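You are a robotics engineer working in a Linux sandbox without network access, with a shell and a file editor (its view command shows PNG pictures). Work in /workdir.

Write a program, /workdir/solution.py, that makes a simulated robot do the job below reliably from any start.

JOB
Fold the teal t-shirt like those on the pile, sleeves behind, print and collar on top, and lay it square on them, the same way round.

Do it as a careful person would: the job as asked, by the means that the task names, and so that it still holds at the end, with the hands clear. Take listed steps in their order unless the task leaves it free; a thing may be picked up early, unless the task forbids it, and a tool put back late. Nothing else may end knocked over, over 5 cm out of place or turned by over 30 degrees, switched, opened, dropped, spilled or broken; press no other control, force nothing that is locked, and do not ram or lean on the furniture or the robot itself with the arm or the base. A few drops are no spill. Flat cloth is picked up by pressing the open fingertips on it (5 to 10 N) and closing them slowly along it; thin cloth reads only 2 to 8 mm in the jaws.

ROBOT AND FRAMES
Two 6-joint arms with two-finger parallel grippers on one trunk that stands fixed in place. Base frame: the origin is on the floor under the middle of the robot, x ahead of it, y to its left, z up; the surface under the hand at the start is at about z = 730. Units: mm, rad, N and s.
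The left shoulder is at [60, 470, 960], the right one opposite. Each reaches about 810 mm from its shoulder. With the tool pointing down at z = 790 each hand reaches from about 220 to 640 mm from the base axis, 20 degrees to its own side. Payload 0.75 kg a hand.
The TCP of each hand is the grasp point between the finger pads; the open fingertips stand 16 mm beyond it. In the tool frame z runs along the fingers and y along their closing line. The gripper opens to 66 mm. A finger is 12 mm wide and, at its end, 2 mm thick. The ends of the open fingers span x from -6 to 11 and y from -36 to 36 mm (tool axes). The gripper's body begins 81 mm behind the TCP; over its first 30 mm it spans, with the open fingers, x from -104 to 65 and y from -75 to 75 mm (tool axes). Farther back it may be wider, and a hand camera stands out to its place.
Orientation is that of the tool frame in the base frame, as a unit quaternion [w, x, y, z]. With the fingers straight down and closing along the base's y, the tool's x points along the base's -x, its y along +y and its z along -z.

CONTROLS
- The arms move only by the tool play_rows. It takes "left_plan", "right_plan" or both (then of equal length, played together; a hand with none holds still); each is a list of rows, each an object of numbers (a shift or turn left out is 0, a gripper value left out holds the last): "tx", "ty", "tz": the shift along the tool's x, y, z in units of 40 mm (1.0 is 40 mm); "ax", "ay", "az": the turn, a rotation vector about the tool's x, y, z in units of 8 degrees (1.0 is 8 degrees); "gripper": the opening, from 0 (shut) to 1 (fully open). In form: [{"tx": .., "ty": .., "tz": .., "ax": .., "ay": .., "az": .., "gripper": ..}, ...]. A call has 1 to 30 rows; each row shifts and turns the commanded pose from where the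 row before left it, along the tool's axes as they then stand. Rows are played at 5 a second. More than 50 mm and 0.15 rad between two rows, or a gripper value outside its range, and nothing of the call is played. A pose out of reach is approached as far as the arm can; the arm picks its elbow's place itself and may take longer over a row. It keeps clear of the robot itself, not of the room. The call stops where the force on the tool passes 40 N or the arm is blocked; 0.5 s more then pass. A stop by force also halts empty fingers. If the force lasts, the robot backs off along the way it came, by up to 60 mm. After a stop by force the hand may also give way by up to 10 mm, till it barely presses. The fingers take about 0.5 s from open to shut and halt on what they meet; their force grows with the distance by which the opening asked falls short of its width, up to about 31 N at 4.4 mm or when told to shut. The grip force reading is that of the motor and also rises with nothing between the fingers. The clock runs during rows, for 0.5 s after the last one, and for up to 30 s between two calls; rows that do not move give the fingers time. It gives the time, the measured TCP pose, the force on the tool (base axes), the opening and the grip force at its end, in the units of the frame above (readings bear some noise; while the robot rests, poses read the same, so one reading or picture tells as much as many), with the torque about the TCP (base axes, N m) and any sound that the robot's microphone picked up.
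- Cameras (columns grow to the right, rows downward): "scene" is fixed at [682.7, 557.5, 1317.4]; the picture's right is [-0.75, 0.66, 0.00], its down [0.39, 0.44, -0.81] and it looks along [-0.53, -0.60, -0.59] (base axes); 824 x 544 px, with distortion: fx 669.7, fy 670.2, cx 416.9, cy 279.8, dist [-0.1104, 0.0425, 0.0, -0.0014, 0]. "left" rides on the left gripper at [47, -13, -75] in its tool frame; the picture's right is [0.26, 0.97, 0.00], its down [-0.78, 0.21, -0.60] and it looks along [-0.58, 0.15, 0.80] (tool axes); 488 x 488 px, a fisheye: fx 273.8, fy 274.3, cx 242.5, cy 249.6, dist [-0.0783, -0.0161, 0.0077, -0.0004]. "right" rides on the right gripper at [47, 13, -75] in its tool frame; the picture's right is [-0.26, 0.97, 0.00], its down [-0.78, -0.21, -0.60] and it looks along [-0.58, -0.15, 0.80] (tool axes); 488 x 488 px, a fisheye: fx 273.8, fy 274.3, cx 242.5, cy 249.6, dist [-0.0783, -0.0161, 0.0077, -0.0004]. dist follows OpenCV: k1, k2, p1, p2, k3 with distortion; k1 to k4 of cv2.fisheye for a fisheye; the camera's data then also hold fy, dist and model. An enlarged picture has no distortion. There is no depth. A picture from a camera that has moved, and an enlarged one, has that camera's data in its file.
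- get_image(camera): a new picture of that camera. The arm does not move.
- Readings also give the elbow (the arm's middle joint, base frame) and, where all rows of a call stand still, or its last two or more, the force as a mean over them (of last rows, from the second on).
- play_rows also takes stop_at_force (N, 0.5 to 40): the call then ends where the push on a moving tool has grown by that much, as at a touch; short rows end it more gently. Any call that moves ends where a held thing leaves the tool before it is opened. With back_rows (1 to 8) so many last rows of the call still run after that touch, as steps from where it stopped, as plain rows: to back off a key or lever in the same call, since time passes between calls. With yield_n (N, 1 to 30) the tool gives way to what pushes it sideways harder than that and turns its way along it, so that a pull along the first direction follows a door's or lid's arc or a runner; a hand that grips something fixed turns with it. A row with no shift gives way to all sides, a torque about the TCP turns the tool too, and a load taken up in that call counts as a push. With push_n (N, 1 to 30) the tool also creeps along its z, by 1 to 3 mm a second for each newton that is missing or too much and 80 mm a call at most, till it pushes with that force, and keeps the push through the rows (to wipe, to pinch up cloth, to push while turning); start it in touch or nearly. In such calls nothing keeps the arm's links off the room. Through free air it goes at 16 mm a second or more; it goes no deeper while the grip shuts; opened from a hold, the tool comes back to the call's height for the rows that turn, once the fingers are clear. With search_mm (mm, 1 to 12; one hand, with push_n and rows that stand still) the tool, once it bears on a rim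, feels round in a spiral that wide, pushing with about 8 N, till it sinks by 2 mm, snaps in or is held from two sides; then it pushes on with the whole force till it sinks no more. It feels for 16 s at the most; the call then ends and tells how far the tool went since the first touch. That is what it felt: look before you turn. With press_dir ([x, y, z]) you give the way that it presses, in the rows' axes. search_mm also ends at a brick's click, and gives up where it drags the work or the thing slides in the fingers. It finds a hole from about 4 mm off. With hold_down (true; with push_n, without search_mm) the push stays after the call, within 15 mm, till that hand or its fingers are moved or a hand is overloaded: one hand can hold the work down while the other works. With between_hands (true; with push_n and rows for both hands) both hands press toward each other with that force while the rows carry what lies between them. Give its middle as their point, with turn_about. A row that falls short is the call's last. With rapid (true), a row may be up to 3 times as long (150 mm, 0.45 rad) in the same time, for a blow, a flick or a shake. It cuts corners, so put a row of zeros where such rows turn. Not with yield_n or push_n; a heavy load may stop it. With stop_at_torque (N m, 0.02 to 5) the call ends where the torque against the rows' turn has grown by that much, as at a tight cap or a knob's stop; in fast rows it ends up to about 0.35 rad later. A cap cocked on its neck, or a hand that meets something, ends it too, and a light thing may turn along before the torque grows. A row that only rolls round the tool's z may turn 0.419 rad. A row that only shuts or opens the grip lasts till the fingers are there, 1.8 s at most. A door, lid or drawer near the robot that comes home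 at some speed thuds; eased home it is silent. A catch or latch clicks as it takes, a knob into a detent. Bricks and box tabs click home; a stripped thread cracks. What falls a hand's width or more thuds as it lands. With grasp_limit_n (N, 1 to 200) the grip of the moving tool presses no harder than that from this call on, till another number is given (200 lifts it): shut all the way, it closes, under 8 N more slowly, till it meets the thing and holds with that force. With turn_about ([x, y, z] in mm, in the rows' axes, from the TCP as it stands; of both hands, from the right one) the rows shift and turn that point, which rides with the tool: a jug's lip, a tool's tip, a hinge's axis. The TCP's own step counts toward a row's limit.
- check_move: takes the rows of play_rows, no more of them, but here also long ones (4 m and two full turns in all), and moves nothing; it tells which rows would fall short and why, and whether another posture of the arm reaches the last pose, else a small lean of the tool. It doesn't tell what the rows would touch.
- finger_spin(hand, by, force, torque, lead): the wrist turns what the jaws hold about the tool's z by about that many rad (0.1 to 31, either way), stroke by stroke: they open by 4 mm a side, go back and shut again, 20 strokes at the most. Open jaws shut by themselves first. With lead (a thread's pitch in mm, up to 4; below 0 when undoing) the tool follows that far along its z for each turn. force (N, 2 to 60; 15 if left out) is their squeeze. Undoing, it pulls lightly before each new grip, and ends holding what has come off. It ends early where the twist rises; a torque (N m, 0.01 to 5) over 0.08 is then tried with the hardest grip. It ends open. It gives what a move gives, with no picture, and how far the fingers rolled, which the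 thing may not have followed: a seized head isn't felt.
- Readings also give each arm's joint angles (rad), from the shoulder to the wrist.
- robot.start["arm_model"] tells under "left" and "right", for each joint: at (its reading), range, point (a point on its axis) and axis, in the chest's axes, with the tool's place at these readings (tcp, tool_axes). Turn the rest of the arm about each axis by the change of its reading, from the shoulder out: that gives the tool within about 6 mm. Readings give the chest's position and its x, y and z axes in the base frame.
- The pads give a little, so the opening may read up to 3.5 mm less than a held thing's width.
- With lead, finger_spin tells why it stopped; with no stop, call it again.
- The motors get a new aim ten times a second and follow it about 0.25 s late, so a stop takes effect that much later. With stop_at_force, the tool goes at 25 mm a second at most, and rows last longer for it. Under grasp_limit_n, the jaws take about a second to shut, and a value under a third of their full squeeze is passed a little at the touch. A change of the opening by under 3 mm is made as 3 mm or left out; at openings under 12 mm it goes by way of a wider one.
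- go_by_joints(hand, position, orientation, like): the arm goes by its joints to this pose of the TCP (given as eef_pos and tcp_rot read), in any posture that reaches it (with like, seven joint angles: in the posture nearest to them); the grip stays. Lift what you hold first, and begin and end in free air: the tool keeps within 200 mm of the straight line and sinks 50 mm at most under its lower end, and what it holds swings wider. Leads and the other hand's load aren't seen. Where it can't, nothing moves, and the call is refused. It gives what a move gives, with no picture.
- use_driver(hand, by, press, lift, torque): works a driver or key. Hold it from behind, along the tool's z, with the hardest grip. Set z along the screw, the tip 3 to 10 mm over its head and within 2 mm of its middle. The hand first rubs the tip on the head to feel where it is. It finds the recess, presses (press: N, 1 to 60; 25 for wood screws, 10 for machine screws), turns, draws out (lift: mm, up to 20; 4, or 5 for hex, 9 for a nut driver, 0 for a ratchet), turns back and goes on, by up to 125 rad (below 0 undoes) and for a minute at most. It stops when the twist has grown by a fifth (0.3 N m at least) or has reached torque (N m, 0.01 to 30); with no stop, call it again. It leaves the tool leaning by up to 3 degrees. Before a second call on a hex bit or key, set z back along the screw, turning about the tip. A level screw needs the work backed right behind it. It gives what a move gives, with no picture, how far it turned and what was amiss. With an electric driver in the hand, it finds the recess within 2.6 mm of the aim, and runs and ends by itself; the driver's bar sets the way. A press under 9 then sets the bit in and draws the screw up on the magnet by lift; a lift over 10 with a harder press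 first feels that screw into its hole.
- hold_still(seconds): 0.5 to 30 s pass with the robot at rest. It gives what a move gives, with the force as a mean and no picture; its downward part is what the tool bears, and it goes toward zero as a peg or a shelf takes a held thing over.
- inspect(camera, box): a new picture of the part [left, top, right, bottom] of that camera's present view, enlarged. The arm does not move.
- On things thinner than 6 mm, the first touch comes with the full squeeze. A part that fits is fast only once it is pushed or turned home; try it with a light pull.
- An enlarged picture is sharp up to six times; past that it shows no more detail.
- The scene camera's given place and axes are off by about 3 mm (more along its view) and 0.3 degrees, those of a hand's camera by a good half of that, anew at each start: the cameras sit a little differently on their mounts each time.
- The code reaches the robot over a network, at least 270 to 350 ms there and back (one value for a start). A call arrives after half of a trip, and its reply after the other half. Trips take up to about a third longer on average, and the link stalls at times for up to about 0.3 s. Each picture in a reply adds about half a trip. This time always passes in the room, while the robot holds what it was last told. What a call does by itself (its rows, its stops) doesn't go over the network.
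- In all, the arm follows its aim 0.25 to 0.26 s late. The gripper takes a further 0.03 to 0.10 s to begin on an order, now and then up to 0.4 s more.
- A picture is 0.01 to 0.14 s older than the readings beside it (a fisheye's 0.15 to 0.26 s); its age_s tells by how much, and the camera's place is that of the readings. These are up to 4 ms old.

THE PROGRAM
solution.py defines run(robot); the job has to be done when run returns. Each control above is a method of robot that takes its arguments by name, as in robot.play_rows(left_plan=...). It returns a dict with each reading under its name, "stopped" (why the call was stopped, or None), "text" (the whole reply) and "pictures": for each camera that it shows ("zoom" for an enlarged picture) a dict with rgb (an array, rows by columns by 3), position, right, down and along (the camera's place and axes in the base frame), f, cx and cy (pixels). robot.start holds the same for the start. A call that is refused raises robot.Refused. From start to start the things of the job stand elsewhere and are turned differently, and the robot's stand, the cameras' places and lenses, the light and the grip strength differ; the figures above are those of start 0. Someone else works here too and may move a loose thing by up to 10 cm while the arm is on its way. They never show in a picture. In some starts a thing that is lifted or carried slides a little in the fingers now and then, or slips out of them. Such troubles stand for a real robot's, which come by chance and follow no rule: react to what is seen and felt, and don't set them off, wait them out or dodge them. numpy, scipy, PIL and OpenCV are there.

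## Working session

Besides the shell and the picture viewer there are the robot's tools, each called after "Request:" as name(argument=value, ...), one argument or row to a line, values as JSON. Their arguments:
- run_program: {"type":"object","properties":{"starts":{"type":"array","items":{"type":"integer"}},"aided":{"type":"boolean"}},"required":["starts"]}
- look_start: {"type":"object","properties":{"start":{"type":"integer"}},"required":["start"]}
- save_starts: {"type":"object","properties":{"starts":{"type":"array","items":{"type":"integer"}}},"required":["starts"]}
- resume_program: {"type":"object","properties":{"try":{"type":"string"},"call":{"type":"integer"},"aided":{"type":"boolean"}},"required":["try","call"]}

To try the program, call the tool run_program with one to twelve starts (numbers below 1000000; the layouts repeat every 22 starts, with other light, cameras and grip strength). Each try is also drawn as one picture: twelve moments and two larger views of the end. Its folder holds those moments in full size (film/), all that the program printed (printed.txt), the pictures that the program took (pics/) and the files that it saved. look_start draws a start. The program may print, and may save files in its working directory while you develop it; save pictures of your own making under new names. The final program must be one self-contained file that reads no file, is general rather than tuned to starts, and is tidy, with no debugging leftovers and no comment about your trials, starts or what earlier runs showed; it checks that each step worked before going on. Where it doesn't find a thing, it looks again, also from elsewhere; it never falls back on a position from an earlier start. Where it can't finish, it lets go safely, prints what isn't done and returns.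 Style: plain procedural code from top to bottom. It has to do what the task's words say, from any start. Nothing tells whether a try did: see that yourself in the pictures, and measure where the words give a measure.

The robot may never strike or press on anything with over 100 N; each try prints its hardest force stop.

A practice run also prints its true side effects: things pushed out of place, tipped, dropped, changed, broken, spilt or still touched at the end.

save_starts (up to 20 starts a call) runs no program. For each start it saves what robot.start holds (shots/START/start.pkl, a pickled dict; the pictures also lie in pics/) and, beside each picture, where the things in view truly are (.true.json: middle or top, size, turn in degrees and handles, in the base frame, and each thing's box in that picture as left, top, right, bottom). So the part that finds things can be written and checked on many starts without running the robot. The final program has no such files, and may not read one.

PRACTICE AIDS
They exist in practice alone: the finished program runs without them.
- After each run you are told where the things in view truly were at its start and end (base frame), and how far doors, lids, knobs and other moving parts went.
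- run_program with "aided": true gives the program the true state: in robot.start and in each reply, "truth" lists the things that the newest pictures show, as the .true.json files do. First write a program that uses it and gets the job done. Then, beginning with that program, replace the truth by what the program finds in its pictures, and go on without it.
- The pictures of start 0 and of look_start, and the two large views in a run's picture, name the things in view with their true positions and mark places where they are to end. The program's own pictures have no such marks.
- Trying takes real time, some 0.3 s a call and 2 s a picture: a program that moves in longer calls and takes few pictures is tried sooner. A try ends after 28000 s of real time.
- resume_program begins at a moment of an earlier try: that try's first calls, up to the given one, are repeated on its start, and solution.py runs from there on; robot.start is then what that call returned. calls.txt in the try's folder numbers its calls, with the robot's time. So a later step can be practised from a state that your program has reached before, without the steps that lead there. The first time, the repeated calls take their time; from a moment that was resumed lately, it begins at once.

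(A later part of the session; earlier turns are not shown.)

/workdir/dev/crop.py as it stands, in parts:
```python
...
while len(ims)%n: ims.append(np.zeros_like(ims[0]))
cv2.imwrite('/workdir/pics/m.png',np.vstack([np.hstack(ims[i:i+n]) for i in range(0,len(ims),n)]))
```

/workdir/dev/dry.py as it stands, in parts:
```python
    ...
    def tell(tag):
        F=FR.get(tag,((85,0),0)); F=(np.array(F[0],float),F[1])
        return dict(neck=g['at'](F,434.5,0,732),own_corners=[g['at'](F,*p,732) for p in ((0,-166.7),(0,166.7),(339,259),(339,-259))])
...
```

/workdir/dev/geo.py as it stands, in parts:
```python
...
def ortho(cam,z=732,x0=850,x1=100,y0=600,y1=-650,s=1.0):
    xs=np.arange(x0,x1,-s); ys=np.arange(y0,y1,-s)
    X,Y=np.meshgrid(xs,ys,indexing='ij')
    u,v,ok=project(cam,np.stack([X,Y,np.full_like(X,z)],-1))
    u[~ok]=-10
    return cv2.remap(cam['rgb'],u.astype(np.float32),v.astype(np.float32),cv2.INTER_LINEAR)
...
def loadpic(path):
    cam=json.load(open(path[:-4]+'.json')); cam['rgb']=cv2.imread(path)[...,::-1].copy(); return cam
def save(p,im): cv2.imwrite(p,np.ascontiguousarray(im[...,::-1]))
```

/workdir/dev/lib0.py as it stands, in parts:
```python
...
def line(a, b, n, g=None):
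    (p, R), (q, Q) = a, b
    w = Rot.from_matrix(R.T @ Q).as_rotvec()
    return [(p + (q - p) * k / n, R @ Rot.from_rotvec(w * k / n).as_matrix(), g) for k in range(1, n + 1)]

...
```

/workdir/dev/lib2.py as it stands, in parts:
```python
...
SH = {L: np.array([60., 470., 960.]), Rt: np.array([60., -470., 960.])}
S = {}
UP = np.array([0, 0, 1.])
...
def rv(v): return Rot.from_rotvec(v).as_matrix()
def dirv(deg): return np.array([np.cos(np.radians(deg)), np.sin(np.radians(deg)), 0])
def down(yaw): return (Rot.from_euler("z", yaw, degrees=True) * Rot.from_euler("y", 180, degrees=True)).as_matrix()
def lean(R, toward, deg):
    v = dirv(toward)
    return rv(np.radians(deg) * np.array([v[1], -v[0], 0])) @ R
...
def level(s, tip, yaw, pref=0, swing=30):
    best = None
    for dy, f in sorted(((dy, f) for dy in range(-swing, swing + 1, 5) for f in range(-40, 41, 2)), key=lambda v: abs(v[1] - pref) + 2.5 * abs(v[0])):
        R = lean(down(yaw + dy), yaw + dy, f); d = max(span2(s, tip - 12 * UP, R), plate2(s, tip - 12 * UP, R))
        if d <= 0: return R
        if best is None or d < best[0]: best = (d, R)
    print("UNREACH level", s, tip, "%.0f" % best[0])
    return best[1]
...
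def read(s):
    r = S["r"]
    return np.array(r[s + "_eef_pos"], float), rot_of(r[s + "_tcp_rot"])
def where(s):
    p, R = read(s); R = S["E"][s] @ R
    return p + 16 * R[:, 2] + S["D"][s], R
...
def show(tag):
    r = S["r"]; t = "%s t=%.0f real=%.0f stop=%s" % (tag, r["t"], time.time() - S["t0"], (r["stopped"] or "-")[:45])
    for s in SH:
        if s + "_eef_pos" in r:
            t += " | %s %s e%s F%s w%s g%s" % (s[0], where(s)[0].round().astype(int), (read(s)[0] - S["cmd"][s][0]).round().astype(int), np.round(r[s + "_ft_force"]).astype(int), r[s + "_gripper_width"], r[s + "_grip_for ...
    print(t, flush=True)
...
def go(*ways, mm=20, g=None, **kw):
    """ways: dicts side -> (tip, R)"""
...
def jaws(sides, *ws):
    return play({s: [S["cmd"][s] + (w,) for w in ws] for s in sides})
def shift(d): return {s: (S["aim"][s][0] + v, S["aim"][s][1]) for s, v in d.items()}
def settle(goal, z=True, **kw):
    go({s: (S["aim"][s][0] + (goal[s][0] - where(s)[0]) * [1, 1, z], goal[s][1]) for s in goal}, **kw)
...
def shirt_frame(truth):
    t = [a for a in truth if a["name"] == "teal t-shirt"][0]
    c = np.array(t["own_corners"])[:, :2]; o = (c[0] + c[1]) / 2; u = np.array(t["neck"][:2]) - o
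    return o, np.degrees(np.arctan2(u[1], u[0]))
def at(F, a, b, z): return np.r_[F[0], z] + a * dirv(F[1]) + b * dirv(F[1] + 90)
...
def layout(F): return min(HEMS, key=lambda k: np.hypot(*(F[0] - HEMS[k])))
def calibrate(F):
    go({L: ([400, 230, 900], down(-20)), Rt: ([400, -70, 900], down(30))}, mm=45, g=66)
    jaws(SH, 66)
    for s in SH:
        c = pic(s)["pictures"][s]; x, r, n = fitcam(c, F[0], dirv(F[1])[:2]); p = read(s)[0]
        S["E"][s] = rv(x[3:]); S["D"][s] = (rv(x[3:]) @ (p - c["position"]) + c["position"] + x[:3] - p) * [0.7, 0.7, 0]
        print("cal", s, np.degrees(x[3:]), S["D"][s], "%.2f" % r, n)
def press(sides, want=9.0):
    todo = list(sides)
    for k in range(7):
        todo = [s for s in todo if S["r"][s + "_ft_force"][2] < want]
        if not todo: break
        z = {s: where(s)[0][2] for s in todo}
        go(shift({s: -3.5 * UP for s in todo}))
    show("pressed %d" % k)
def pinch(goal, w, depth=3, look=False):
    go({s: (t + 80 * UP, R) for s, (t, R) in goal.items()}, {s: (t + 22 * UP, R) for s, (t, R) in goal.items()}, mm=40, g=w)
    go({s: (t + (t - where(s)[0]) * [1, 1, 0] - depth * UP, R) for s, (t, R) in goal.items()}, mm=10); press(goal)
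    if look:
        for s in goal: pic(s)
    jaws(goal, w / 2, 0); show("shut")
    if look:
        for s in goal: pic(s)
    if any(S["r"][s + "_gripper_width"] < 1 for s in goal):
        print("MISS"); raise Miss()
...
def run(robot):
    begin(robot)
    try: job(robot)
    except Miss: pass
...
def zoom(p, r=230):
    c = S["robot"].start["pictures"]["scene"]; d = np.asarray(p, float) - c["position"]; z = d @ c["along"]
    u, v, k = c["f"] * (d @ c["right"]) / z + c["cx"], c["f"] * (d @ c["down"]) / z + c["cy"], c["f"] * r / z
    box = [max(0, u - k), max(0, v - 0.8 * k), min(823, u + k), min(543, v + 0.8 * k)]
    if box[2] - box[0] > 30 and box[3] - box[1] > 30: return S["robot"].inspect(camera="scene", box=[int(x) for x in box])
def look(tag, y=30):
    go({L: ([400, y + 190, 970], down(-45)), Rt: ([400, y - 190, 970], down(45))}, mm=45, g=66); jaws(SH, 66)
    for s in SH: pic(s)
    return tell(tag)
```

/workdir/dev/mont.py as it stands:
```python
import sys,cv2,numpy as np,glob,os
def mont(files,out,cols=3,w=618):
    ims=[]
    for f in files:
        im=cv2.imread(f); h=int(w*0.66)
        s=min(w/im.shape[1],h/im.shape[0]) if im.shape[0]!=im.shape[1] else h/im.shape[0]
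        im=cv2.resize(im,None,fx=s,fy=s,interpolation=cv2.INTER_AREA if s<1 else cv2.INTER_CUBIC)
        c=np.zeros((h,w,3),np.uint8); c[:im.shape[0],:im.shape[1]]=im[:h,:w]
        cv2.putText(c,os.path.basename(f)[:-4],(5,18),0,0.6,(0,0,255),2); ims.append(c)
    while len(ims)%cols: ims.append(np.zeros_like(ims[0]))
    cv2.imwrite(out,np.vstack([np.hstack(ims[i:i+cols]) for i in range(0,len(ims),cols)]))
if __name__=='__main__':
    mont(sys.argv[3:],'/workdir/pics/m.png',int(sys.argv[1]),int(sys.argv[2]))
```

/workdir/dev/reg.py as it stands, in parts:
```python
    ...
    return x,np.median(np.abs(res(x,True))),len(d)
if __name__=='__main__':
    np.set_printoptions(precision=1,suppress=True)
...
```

```bash
cd /workdir/dev; cat > stage.py <<'E'
# fused top views: for each run and each look (left,right,scene pictures in a row), the best-seen pixel
import sys,glob,os,re
from geo import *
def hand_mask(cam):
    f=cam['rgb'].astype(np.float32); g=cv2.GaussianBlur(f,(0,0),1.5)
    k=(g[...,1]-g[...,0])/(g[...,1]+g[...,0]+12)
    dark=((k<0.11)&(g.max(-1)<85)).astype(np.uint8)
    return cv2.dilate(cv2.morphologyEx(dark,cv2.MORPH_OPEN,np.ones((7,7))),np.ones((7,7)))
def top(f,box,s):
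    return ortho(loadpic(f),z=738,x0=box[0],x1=box[1],y0=box[2],y1=box[3],s=s)
if __name__=='__main__':
    which=sys.argv[1].split(','); box=eval(os.environ.get('BOX','(720,140,400,-250)')); s=float(os.environ.get('S',1.75))
    rows=[]
    for d in sys.argv[2:]:
        fs=sorted(glob.glob(d+'/pics/*.png')); nm=[os.path.basename(f)[4:-4] for f in fs]
        looks=[i for i in range(3,len(fs)-2) if nm[i:i+3]==['left','right','scene']]
        r=[]
        for w in which:
            k=int(w[:-1]); c='lrs'.index(w[-1])
            if k<len(looks): im=top(fs[looks[k]+c],box,s)
            else: im=np.zeros_like(top(fs[0],box,s))
            cv2.putText(im,os.path.basename(d)+' '+w,(5,18),0,0.55,(255,0,0),2)
            for x in range(200,800,100): cv2.line(im,(0,int((box[0]-x)/s)),(6,int((box[0]-x)/s)),(255,255,0),1)
            for y in range(-500,500,100): cv2.line(im,(int((box[2]-y)/s),0),(int((box[2]-y)/s),6),(255,255,0),1)
            r.append(im)
        rows.append(np.hstack(r))
    save('/workdir/pics/m.png',np.vstack(rows))
E
python3 stage.py 0l,0r,1r,2r,3r ../runs/013_start{4,11,18,9,10}; cut -c1-150 ../runs/013_start0/log.txt; cut -c1-200 ../runs/013_start17/log.txt
```

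```text
cal left [ 0.6 -3.  -0.6] [2.4 0.6 0. ] 0.39 554
cal right [-2.9 -2.1  5.7] [ 0.4 -3.7  0. ] 0.53 525
probe 10 t=10 real=9 stop=- | l [331 398 998] e[ 1 -2 -2] F[10 -5  1] w65.9 g0.0 | r [ 363 -308  789] e[2 4 7] F[5 1 6] w50.0 g0.1
probe 5 t=11 real=10 stop=- | l [331 398 998] e[ 1 -2 -2] F[ 9 -4  2] w65.9 g0.2 | r [ 364 -308  783] e[3 4 6] F[4 2 5] w50.0 g0.1
probe 0 t=12 real=11 stop=- | l [331 398 998] e[ 1 -2 -2] F[ 9 -4  0] w65.9 g0.1 | r [ 364 -308  778] e[3 4 6] F[3 3 5] w50.0 g0.1
probe -5 t=13 real=12 stop=- | l [331 398 998] e[ 1 -2 -2] F[ 8 -3  0] w65.9 g0.1 | r [ 364 -309  774] e[3 4 7] F[3 2 7] w50.0 g0.0
probe -10 t=14 real=14 stop=- | l [331 398 998] e[ 1 -2 -2] F[ 8 -3  0] w65.9 g0.1 | r [ 365 -308  770] e[3 4 8] F[3 1 7] w50.0 g0.0
probe -15 t=15 real=15 stop=- | l [331 399 998] e[ 1 -1 -2] F[ 8 -3  0] w65.9 g0.0 | r [ 365 -308  767] e[ 4  5 10] F[ 3  1 13] w49.4 g0.1
shut t=17 real=19 stop=- | l [331 399 998] e[ 1 -1 -2] F[ 7 -2  0] w65.9 g0.1 | r [ 368 -307  766] e[6 5 9] F[ 3  1 11] w0.0 g24.6
up t=20 real=26 stop=- | l [330 399 998] e[ 1 -1 -2] F[ 6 -2 -1] w65.9 g0.1 | r [ 414 -311  861] e[ -7   0 -11] F[-3 -1 -9] w0.0 g24.0
[{'name': 'teal t-shirt', 'centre': [442.0, 136.0, 732.0], 'corners': [[244.0, 341.0, 732.0], [184.0, 13.0, 732.0], [510.0, -133.0, 733.0], [600.0, 36
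cal left [0.1 2.9 0.4] [1.5 6.4 0. ] 0.36 853
cal right [-0.6 -1.2 -1.8] [ 0.6 -4.2  0. ] 0.46 662
pressed 0 t=10 real=13 stop=- | l [322 274 731] e[ 3 10  4] F[-1 14 13] w36.0 g0.1 | r [306  73 746] e[11  5 19] F[ 9  8 11] w36.0 g0.1
shut t=12 real=29 stop=- | l [323 274 731] e[ 4 10  4] F[-2 15 13] w3.2 g32.7 | r [306  73 746] e[11  5 19] F[ 4  0 11] w0.0 g26.1
MISS
```

View /workdir/pics/m.png

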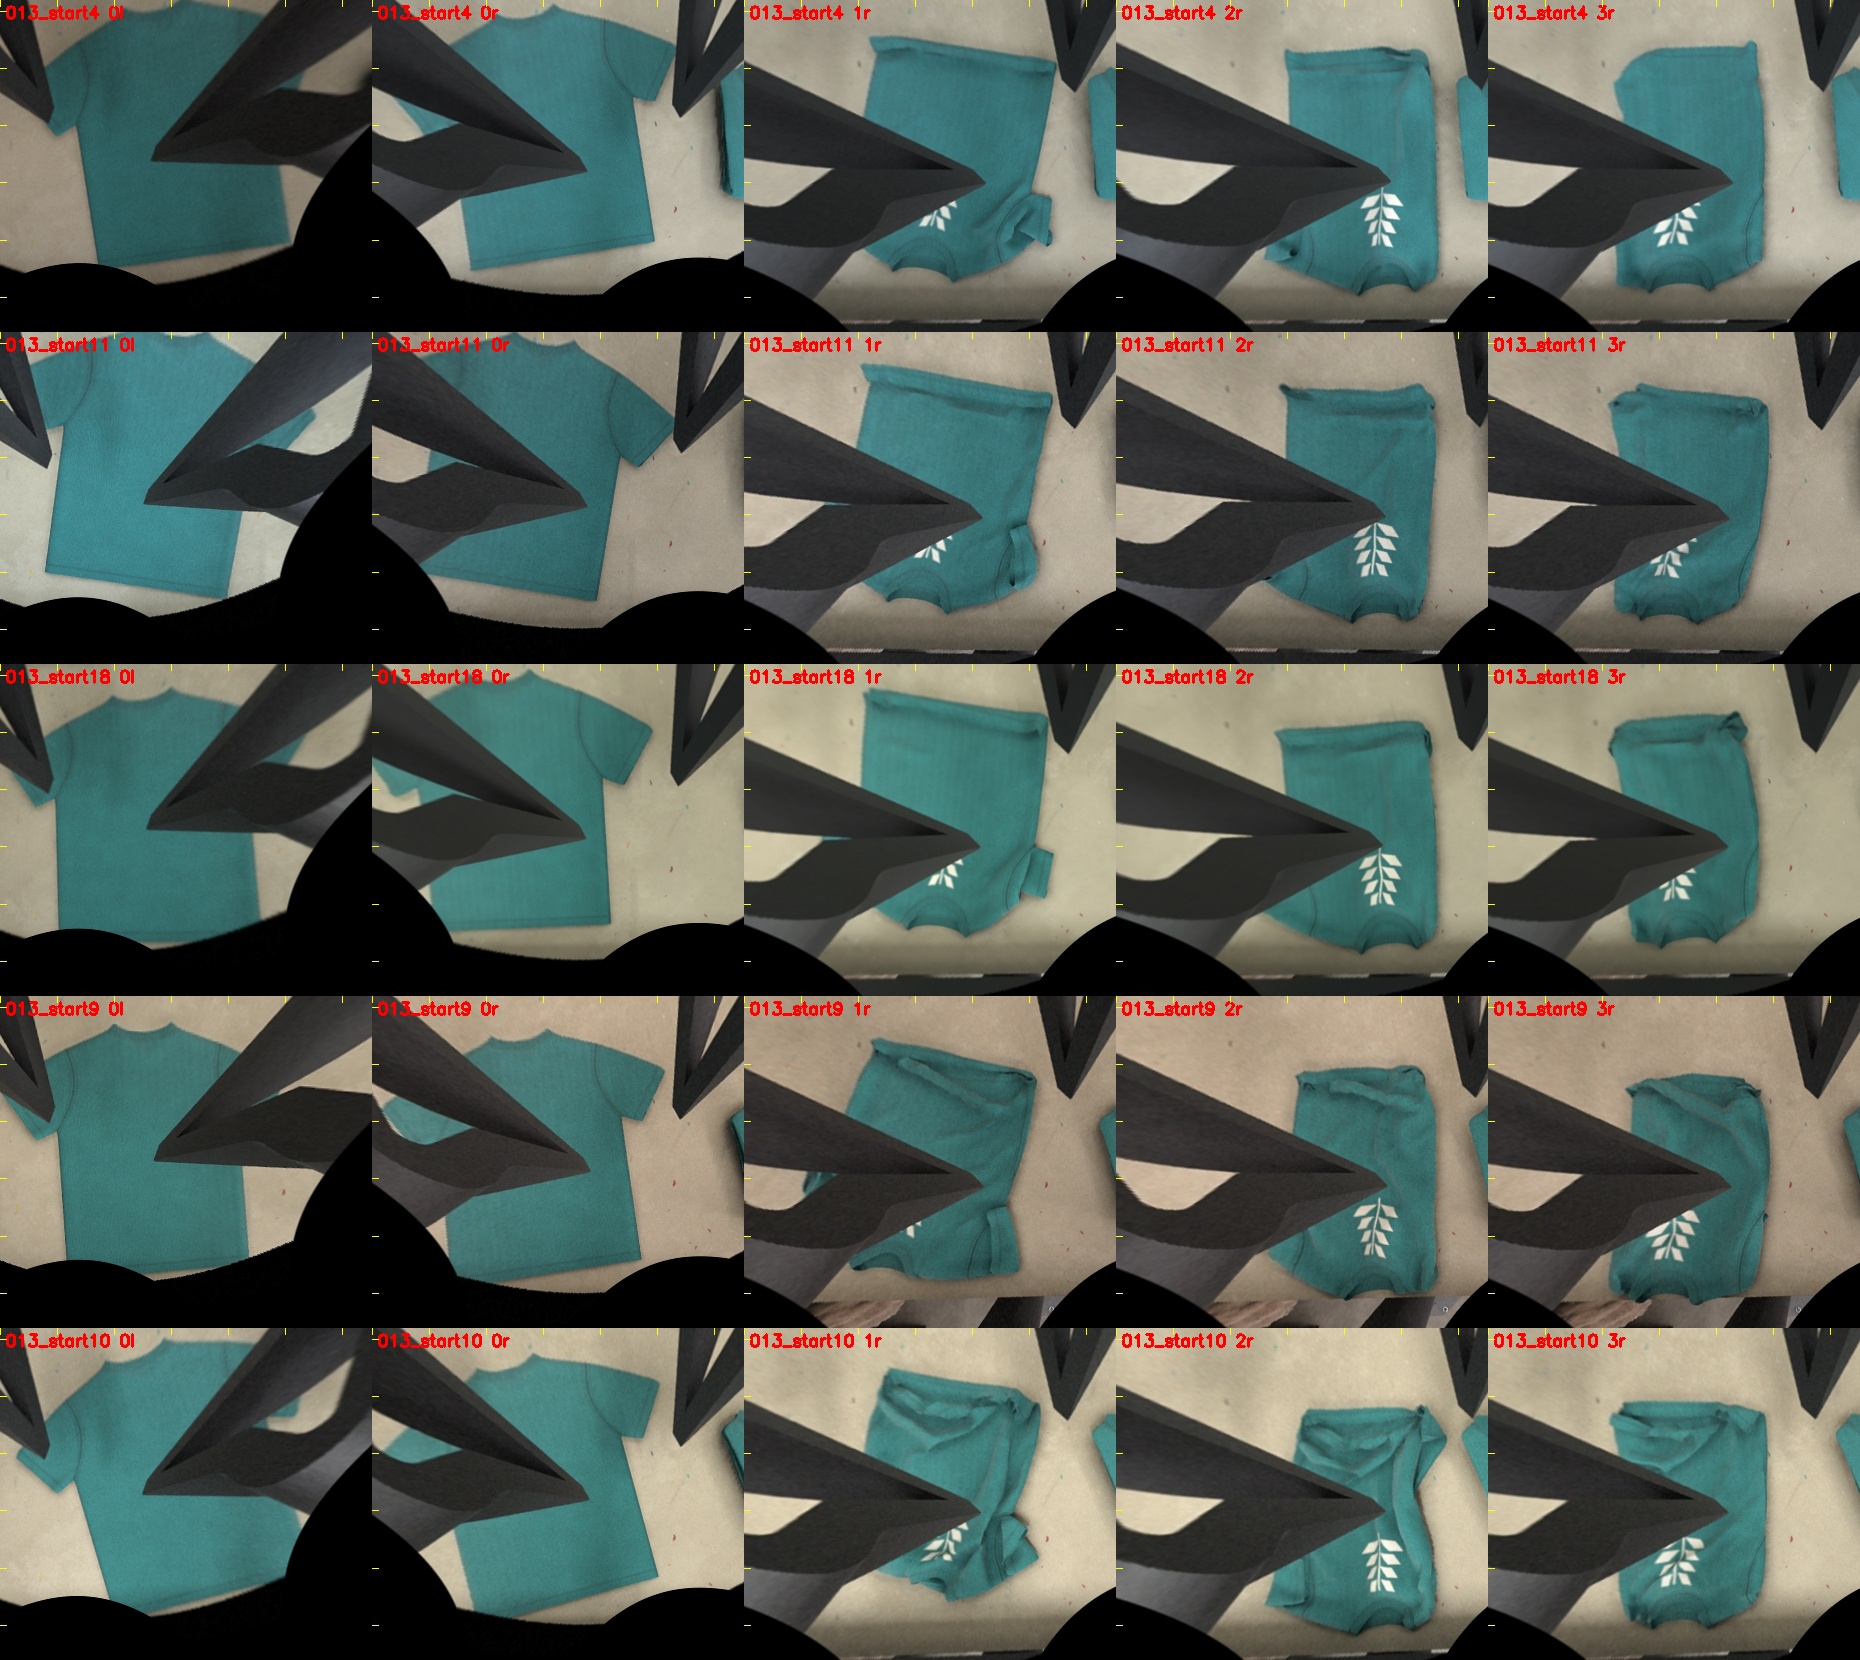

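```bash
cd /workdir/dev; BOX="(640,220,220,-260)" S=1.3 python3 - <<'E'
import subprocess,cv2,numpy as np
out=[]
for w in ('4r','4s'):
    row=[]
    for s in (4,11,18,9,10):
        subprocess.run(['python3','stage.py',w,f'../runs/013_start{s}']); row.append(cv2.imread('../pics/m.png'))
    out.append(np.hstack(row))
cv2.imwrite('../pics/m2.png',np.vstack(out))
E
ls ../runs/013_start11/pics | grep scene.png | tr '\n' ' '; r=../runs/013_start11/pics; python3 mont.py 4 470 $(ls $r/*scene.png | tail -n +2); cut -c1-210 ../runs/013_start11/log.txt
```

```text
000_scene.png 016_scene.png 018_scene.png 022_scene.png 030_scene.png 038_scene.png 042_scene.png 050_scene.png 060_scene.png 064_scene.png 072_scene.png 082_scene.png 086_scene.png 094_scene.png cal left [0.3 2.2 0. ] [3.3 5.2 0. ] 0.38 884
cal right [-0.2 -0.3  0.9] [-0.5 -2.8  0. ] 0.39 650
pressed 3 t=12 real=28 stop=- | l [316 303 733] e[ 5 -4  9] F[-3  1 20] w36.3 g1.5 | r [273  29 731] e[ 3  6 15] F[-1 -2 11] w36.0 g0.0
shut t=18 real=69 stop=- | l [317 304 733] e[ 6 -4  9] F[-6  2 15] w8.1 g5.3 | r [274  31 731] e[ 4  7 15] F[ 2  4 12] w8.8 g4.3
hung t=25 real=102 stop=- | l [ 238  230 1181] e[-1  0  0] F[ -5   9 -12] w3.2 g29.1 | r [ 193  -39 1169] e[  2   4 -12] F[ 2  6 -1] w3.2 g25.3
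hung top 1190.0 own [[189.0, -60.0, 1158.0], [228.0, 253.0, 1171.0], [229.0, 288.0, 840.0], [187.0, -75.0, 827.0]] neck [228.0, 108.0, 772.0] open 0.12
part top 1026.0 own [[333.0, -94.0, 1008.0], [374.0, 226.0, 998.0], [309.0, 267.0, 742.0], [245.0, -104.0, 731.0]] neck [245.0, 96.0, 732.0] open 0.32
laid t=37 real=153 stop=- | l [643 158 740] e[ 1 -2  3] F[11 -8  3] w3.2 g29.2 | r [ 596 -114  747] e[-2  2  7] F[2 3 4] w3.2 g25.5
laid top 772.0 own [[592.0, -132.0, 734.0], [631.0, 180.0, 733.0], [348.0, 253.0, 758.0], [275.0, -90.0, 760.0]] neck [247.0, 92.0, 732.0] open 0.85
flipped top 772.0 own [[588.0, -135.0, 737.0], [625.0, 182.0, 739.0], [347.0, 253.0, 758.0], [275.0, -90.0, 760.0]] neck [247.0, 92.0, 732.0] open 0.86
(array([673.8,  10.7]), np.float64(169.2120403583315))
leans [36, 8] [15, 0]
pressed 1 t=52 real=184 stop=- | l [259  -4 733] e[5 0 9] F[-6 15 13] w35.8 g0.0 | r [585 -63 738] e[ 1 -1 11] F[-14 -14   9] w35.9 g0.1
shut t=55 real=197 stop=- | l [260  -6 733] e[ 5 -2  9] F[-2  4 12] w3.5 g24.2 | r [586 -60 738] e[ 2  1 11] F[-5 -5  7] w3.2 g33.4
raised t=59 real=216 stop=- | l [253  35 901] e[  2   0 -14] F[  7 -16  -3] w3.4 g24.2 | r [577  32 888] e[ -4  -3 -26] F[24 25 -2] w2.9 g31.7
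raised top 916.0 own [[579.0, 14.0, 834.0], [599.0, 154.0, 754.0], [287.0, 197.0, 756.0], [304.0, 2.0, 764.0]] neck [225.0, 56.0, 832.0] open 0.43
tucked t=66 real=251 stop=- | l [ 252 -140  740] e[7 0 3] F[-4 12  4] w3.4 g23.6 | r [ 582 -139  742] e[1 5 9] F[10  8  5] w2.9 g32.4
tucked top 762.0 own [[580.0, -137.0, 731.0], [601.0, 101.0, 754.0], [283.0, 124.0, 758.0], [310.0, -33.0, 732.0]] neck [224.0, -69.0, 732.0] open 0.68
one top 767.0 own [[582.0, -142.0, 732.0], [602.0, 98.0, 754.0], [283.0, 125.0, 759.0], [311.0, -33.0, 731.0]] neck [224.0, -64.0, 732.0] open 0.69
leans [38, 0] [-20, 0]
pressed 3 t=83 real=297 stop=- | l [591  22 743] e[10 -1 16] F[-8 11 11] w35.4 g0.2 | r [252  29 731] e[ 3  2 14] F[ -6 -16  14] w36.1 g0.3
shut t=90 real=329 stop=- | l [590  18 743] e[ 8 -4 16] F[-8  9 10] w4.9 g7.2 | r [252  32 731] e[ 3  5 14] F[-1 -3 12] w7.3 g3.2
raised t=94 real=346 stop=- | l [584 -24 886] e[ -3   0 -29] F[ 14 -15  -3] w4.4 g5.7 | r [249 -25 904] e[ -1   0 -11] F[ 8 19 -2] w2.6 g28.8
raised top 918.0 own [[577.0, -118.0, 760.0], [589.0, 13.0, 850.0], [282.0, 26.0, 767.0], [319.0, -13.0, 731.0]] neck [225.0, -31.0, 827.0] open 0.31
tucked t=101 real=379 stop=- | l [588 148 738] e[ 2 -5  2] F[ 23 -16   4] w4.4 g5.3 | r [248 150 737] e[2 1 6] F[ 5 12  3] w2.6 g27.9
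tucked top 758.0 own [[571.0, -69.0, 755.0], [593.0, 161.0, 731.0], [297.0, 65.0, 731.0], [324.0, 6.0, 731.0]] neck [221.0, 82.0, 732.0] open 0.63
two top 758.0 own [[571.0, -69.0, 755.0], [590.0, 164.0, 732.0], [297.0, 64.0, 731.0], [324.0, 6.0, 731.0]] neck [220.0, 79.0, 732.0] open 0.64
pressed 2 t=121 real=416 stop=- | l [445 142 735] e[ 4 -1  9] F[-10   7  11] w36.0 g0.6 | r [443  14 733] e[ 0 -3 10] F[-13 -16   9] w36.0 g0.1
shut t=123 real=427 stop=- | l [446 141 735] e[ 5 -2  8] F[-4  3  8] w2.5 g33.2 | r [444  16 733] e[ 1 -1 10] F[-13 -14   7] w2.2 g24.9
raised t=129 real=449 stop=- | l [302  31 962] e[  2  -2 -13] F[  9 -12  -1] w2.5 g33.1 | r [302 -94 968] e[ 2 -2 -7] F[11 12  0] w2.2 g24.3
raised top 978.0 own [[352.0, -96.0, 800.0], [363.0, 93.0, 790.0], [309.0, 25.0, 779.0], [304.0, -113.0, 756.0]] neck [258.0, 49.0, 742.0] open 0.18
halved t=137 real=480 stop=- | l [531  32 739] e[ 3 -3 -5] F[ 20 -16  -1] w2.5 g33.3 | r [531 -93 746] e[-3  0  6] F[-21 -11   5] w2.2 g24.5
halved top 780.0 own [[425.0, -148.0, 732.0], [429.0, 88.0, 731.0], [375.0, 24.0, 732.0], [354.0, -113.0, 731.0]] neck [316.0, 51.0, 739.0] open 0.36
three top 780.0 own [[426.0, -148.0, 732.0], [425.0, 88.0, 732.0], [373.0, 22.0, 732.0], [354.0, -114.0, 731.0]] neck [312.0, 49.0, 735.0] open 0.37
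```

View /workdir/pics/m2.png

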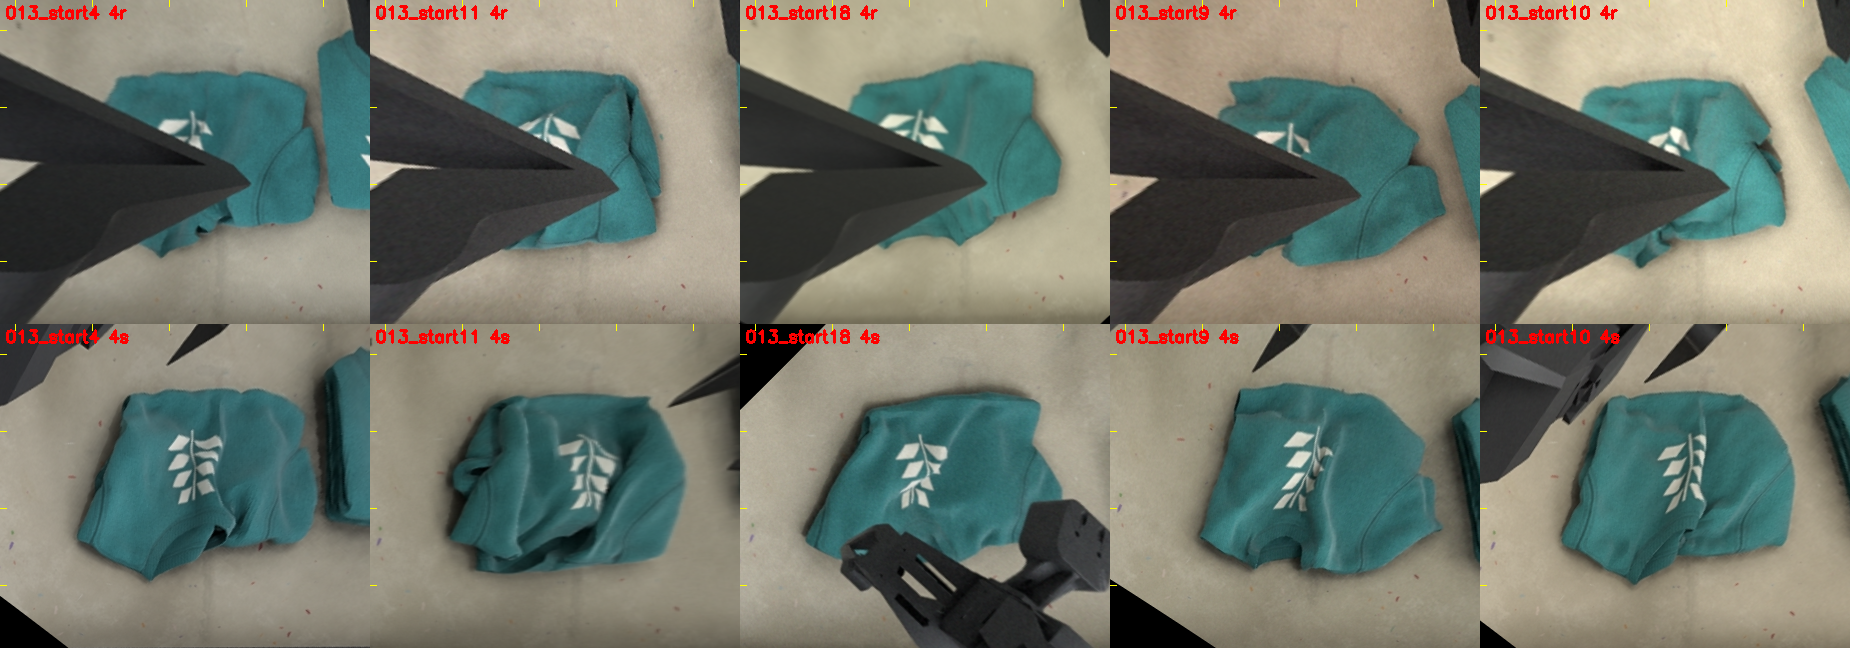

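View /workdir/pics/m.png

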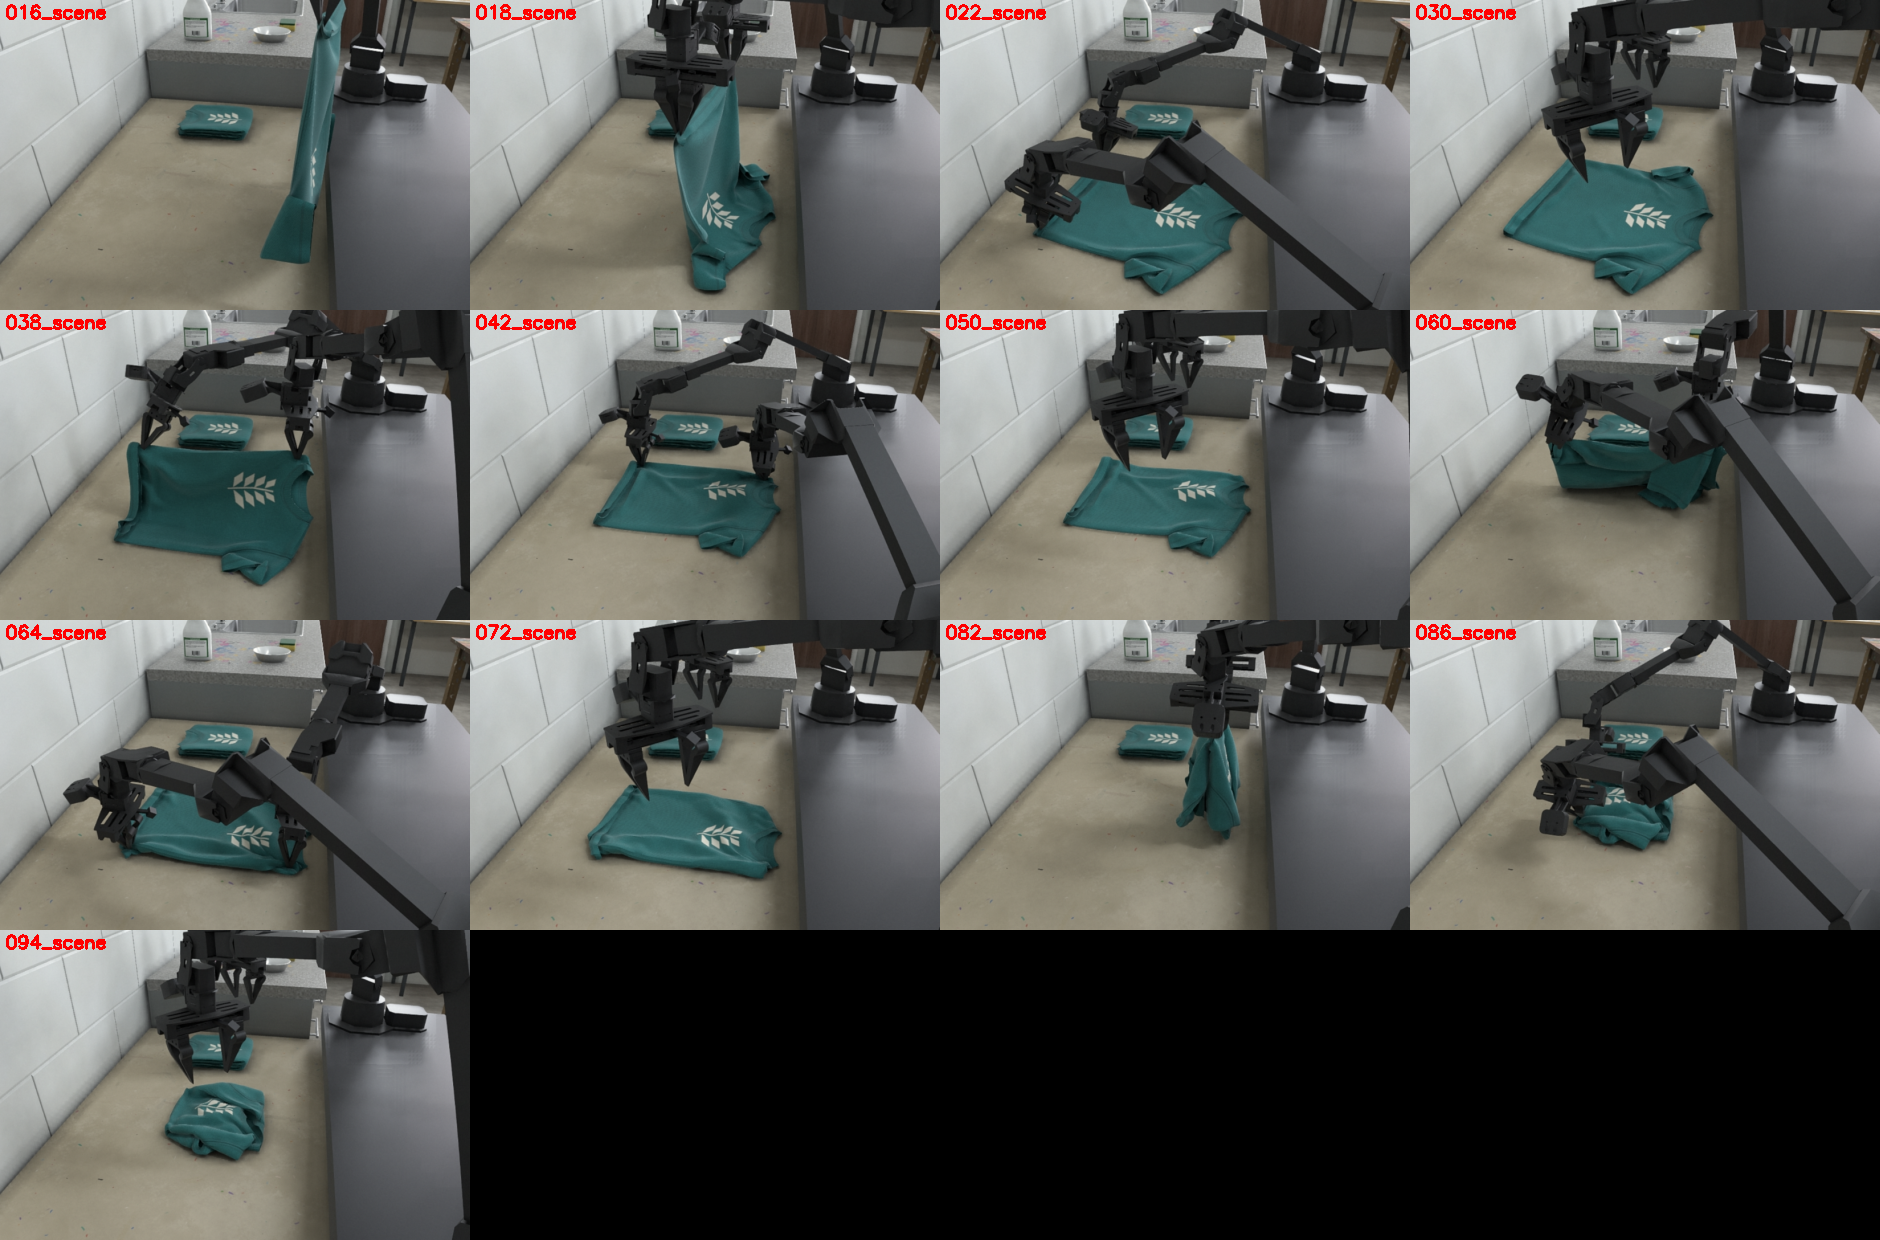

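```bash
cd /workdir/dev; python3 - <<'E'
s=open('lib2.py').read()
a=s.index("def press("); b=s.index("def pinch(")
s=s[:a]+'''def press(sides, want=9.0, z=741):
    todo = list(sides)
    for k in range(8):
        todo = [s for s in todo if S["r"][s + "_ft_force"][2] < (want if where(s)[0][2] < z else want + 9)]
        if not todo: break
        go(shift({s: -3.5 * UP for s in todo}))
    show("pressed %d" % k)
'''+s[b:]
s=s.replace("def pinch(goal, w, depth=3, look=False):","def pinch(goal, w, depth=3, look=False, want=9):").replace("mm=10); press(goal)","mm=10); press(goal, want)")
s=s.replace('''    go({L: ([400, y + 190, 970], down(-45)), Rt: ([400, y - 190, 970], down(45))}, mm=45, g=66); jaws(SH, 66)''','''    go({L: ([x + 60, y + 200, 950], down(0)), Rt: ([x + 60, y - 130, 950], down(0))}, mm=45, g=66); jaws(SH, 66)''').replace("def look(tag, y=30)","def look(tag, y=30, x=400)")
s=s.replace('''    go({L: ([x + 60, y + 200, 950], down(0)), Rt: ([x + 60, y - 130, 950], down(0))}, mm=45, g=66); jaws(SH, 66)''','''    go({L: ([x, y + 170, 930], lean(down(-90), -90, -8)), Rt: ([x, y - 170, 930], lean(down(90), 90, -8))}, mm=45, g=66); jaws(SH, 66)''')
open('lib2.py','w').write(s)
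E
cat > e10.py <<'E'

def frame_of(t, yaw):
    n = np.array(t["neck"][:2], float)
    return (n - 434.5 * dirv(yaw)[:2], yaw)

def predrag(F):
    need = 234 - min(at(F, 0, b, 0)[0] for b in (143, -143))
    if need < 0: return F
    G = {L: (105, 135, -90), Rt: (105, -135, 90)}
    P = {s: at(F, *G[s][:2], 730) for s in G}
    pinch({s: (P[s], level(s, P[s], F[1] + G[s][2])) for s in G}, 36)
    d = (need + 25) * dirv(F[1])
    go(shift({s: 25 * UP + d / 3 for s in G}), shift({s: 18 * UP + d for s in G}), mm=10)
    jaws(SH, 24); go(shift({s: 90 * UP for s in G}))
    t = tell("dragged"); c = np.array(t["own_corners"], float)[:, :2]; h = c[np.argsort(c[:, 0])[:2]]; h = h[np.argsort(h[:, 1])]; d = h[1] - h[0]
    return (h.mean(0), np.degrees(np.arctan2(d[1], d[0])) - 90)

def flip(F, C, yaw, reach):
    w = 36; b = 143
    G = {L: (22, b, -90), Rt: (22, -b, 90)}
    P = {s: at(F, *G[s][:2], 730) for s in G}
    pinch({s: (P[s], level(s, P[s], F[1] + G[s][2])) for s in G}, w)
    half = np.linalg.norm((where(L)[0] - where(Rt)[0])[:2]) / 2; B = {L: half, Rt: -half}; l = 426
    def pose(c, yaw, d, h): return {s: (np.r_[c, 730 + h] + d * dirv(yaw) + B[s] * dirv(yaw + 90), down(yaw + G[s][2])) for s in G}
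    o = F[0]
    go(pose(o, F[1], 50, 60), pose((o + C) / 2, (F[1] + yaw) / 2, 90, 250), pose(C, yaw, 20, l + 25), mm=28); jaws(SH, 0); show("hung")
    go(pose(C, yaw, 50, l - 20), pose(C, yaw, reach - 45, l + 65 - reach), pose(C, yaw, reach, 16), mm=18); show("laid")
    jaws(SH, 26); go(shift({s: 15 * dirv(yaw) + 30 * UP for s in G}), shift({s: 15 * dirv(yaw) + 110 * UP for s in G}), mm=18)

def wide_half(F, C):
    w = 36; G = {L: (215, -143, -90), Rt: (215, 143, 90)}
    P = {s: at(F, *G[s][:2], 730) for s in G}
    pinch({s: (P[s], level(s, P[s], F[1] - 180 + G[s][2])) for s in G}, w)
    half = np.linalg.norm((where(L)[0] - where(Rt)[0])[:2]) / 2; B = {L: half, Rt: -half}; l = 222
    def pose(d, h, tilt=0): return {s: (np.r_[C, 730 + h] + [d, B[s], 0], lean(down(G[s][2]), 180, tilt)) for s in G}
    go({s: (where(s)[0] + [-30, 0, 60], down(G[s][2])) for s in G}, pose(60, 190), pose(10, l + 25), mm=18); jaws(SH, 0); show("hung"); tell("hung")
    end = pose(l + 10, 12)
    go(pose(30, l - 15), pose(l - 35, 55), end, mm=15); settle(end); show("halved")
    jaws(SH, 26); go(shift({s: [10, 0, 30] for s in G}), shift({s: [10, 0, 110] for s in G}), mm=18)

def sides(F, w, want, turn):
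    G = {Rt: (406, 92), L: (238, 92)}
    P = {s: at(F, *G[s], 732) for s in G}
    base = {Rt: lean(down(0), 0, 26), L: down(-180)}
    def rot(s, yaw): return rv(np.radians(yaw) * UP) @ base[s]
    go({Rt: (P[Rt] + [0, -120, 170], rot(Rt, 0)), L: (P[L] + [0, 120, 170], down(-130))}, mm=45)
    pinch({s: (P[s], rot(s, F[1] - 180)) for s in G}, w, look=True, want=want)
    c = (where(L)[0] + where(Rt)[0]) / 2 * [1, 1, 0]; half = np.linalg.norm((where(L)[0] - where(Rt)[0])[:2]) / 2
    def pose(c, yaw, h, tilt=0):
        f = yaw / 180
        R = {Rt: lean(down(yaw), yaw, 26 - 26 * f), L: lean(down(yaw - 180), yaw + 180, 26 * f)}
        return {s: (c + (730 + h) * UP + (half if s == L else -half) * dirv(yaw), lean(R[s], yaw + 90, tilt)) for s in G}
    go(pose(c + [0, 30, 0], 0, 60), pose(c + [0, 40, 0], 0, 200), mm=15); tell("rising")
    go(pose(c + [0, 20, 0], 0, 365), mm=20); jaws(SH, 0); show("hung"); tell("hung")
    m = np.array([400., -40, 0]); n = dirv(turn - 90)
    go(*[pose(c + (m + 90 * n - c) * f, turn * f, 365) for f in np.linspace(0, 1, 7)[1:]], mm=20); jaws(SH, 0); tell("turned")
    go(pose(m + 60 * n, turn, 325), pose(m - 92 * n, turn, 185), mm=12); show("back"); tell("back")
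    end = pose(m + 88 * n, turn, 16, 30)
    go(pose(m - 85 * n, turn, 170), pose(m + 40 * n, turn, 58, 15), end, mm=12); settle(end); show("laid"); tell("laid")
    jaws(SH, 28); go(shift({s: 18 * n + 25 * UP for s in G}), shift({s: 30 * n + 120 * UP for s in G}), mm=15)
    a = S["aim"]; go({L: (a[L][0] + [0, 100, 50], a[L][1]), Rt: (a[Rt][0] + [0, -200, 50], a[Rt][1])}, mm=40)

def under(F, sg, y_end, a_far, lift):
    far, near = (Rt, L) if sg > 0 else (L, Rt); w = 36
    A = {far: a_far, near: 408}
    P = {s: at(F, A[s], sg * 88, 730) for s in A}
    goal = {s: (P[s], level(s, P[s], F[1] - 180)) for s in A}
    pinch(goal, w)
    d = np.linalg.norm((where(far)[0] - where(near)[0])[:2])
    def pose(out, h): return {s: (np.array([245 + (d if s == far else 0), y_end - sg * out, 730 + h]), down(0)) for s in A}
    go({s: (where(s)[0] + 50 * UP + [5, sg * 20, 0], goal[s][1]) for s in A}, pose(15 - lift, lift), mm=15); show("raised")
    end = pose(0, 10)
    go(pose(-50, 60), end, mm=12); settle(end); show("tucked")
    jaws(SH, 24); go(shift({s: [0, -sg * 8, 25] for s in A}), shift({s: [0, -sg * 15, 110] for s in A}), mm=15)

def half(F, w):
    B = {L: -78, Rt: 78}; Y = {L: 90, Rt: -90}
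    def rot(s, yaw): return lean(down(yaw + Y[s]), yaw - Y[s], 18)
    y = F[0][1]
    go({L: ([420, y + 170, 900], rot(L, 0)), Rt: ([420, y - 170, 900], rot(Rt, 0))}, mm=45)
    pinch({s: (at(F, 215, B[s], 733), rot(s, F[1] - 180)) for s in B}, w, look=True)
    d = np.linalg.norm((where(L)[0] - where(Rt)[0])[:2]) / 2
    def pose(x, h): return {s: (np.array([x, y + (d if s == L else -d), 730 + h]), rot(s, 0)) for s in B}
    go(pose(400, 80), pose(290, 200), mm=20); show("raised"); tell("raised")
    end = pose(490, 16)
    go(pose(335, 165), end, mm=15); settle(end); show("halved")
    jaws(SH, 24); go(shift({s: [8, 0, 25] for s in B}), shift({s: [15, 0, 110] for s in B}), mm=15)

def job(robot):
    F = shirt_frame(robot.start["truth"]); k = layout(F)
    calibrate(F); F = predrag(F)
    if k in (18, 14):
        flip(F, np.array([195., 95]), -10, 431)
        under(frame_of(look("flipped", 60), 170), 1, -130, 55, 165)
        under(frame_of(look("one", 0), 180), -1, 125, 55, 135)
        half(frame_of(look("two", 30), 180), 44 if k == 18 else 60); look("three", 30); return
    flip(F, np.array([215., 140]), 0, 345)
    wide_half(frame_of(look("flipped", 140), 180), np.array([255., 160]))
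    w, want = {4: (36, 9), 11: (50, 9), 0: (62, 9), 7: (44, 14), 13: (56, 14), 19: (44, 9)}[k]
    sides(frame_of(look("half", 160, 370), 180), w, want, 180)
    look("end", -40); zoom([400, -40, 750])
E
cat lib2.py e10.py > ../solution.py
FR="{'flipped':((650,140),180),'half':((703,160),180),'dragged':((260,140),0),'one':((655,-48),180),'two':((655,35),180)}" python3 dry.py 4 0 7 13 19 11;  FR="{'flipped':((636,17),170),'dragged':((260,140),0),'one':((655,-48),180),'two':((655,35),180)}" python3 dry.py 18 14
```

```text
4 sim 98 cpu 0 []
0 sim 108 cpu 0 []
7 sim 108 cpu 0 []
13 sim 108 cpu 0 []
19 sim 108 cpu 0 []
11 sim 98 cpu 0 []
18 sim 107 cpu 0 []
14 sim 117 cpu 0 []
```

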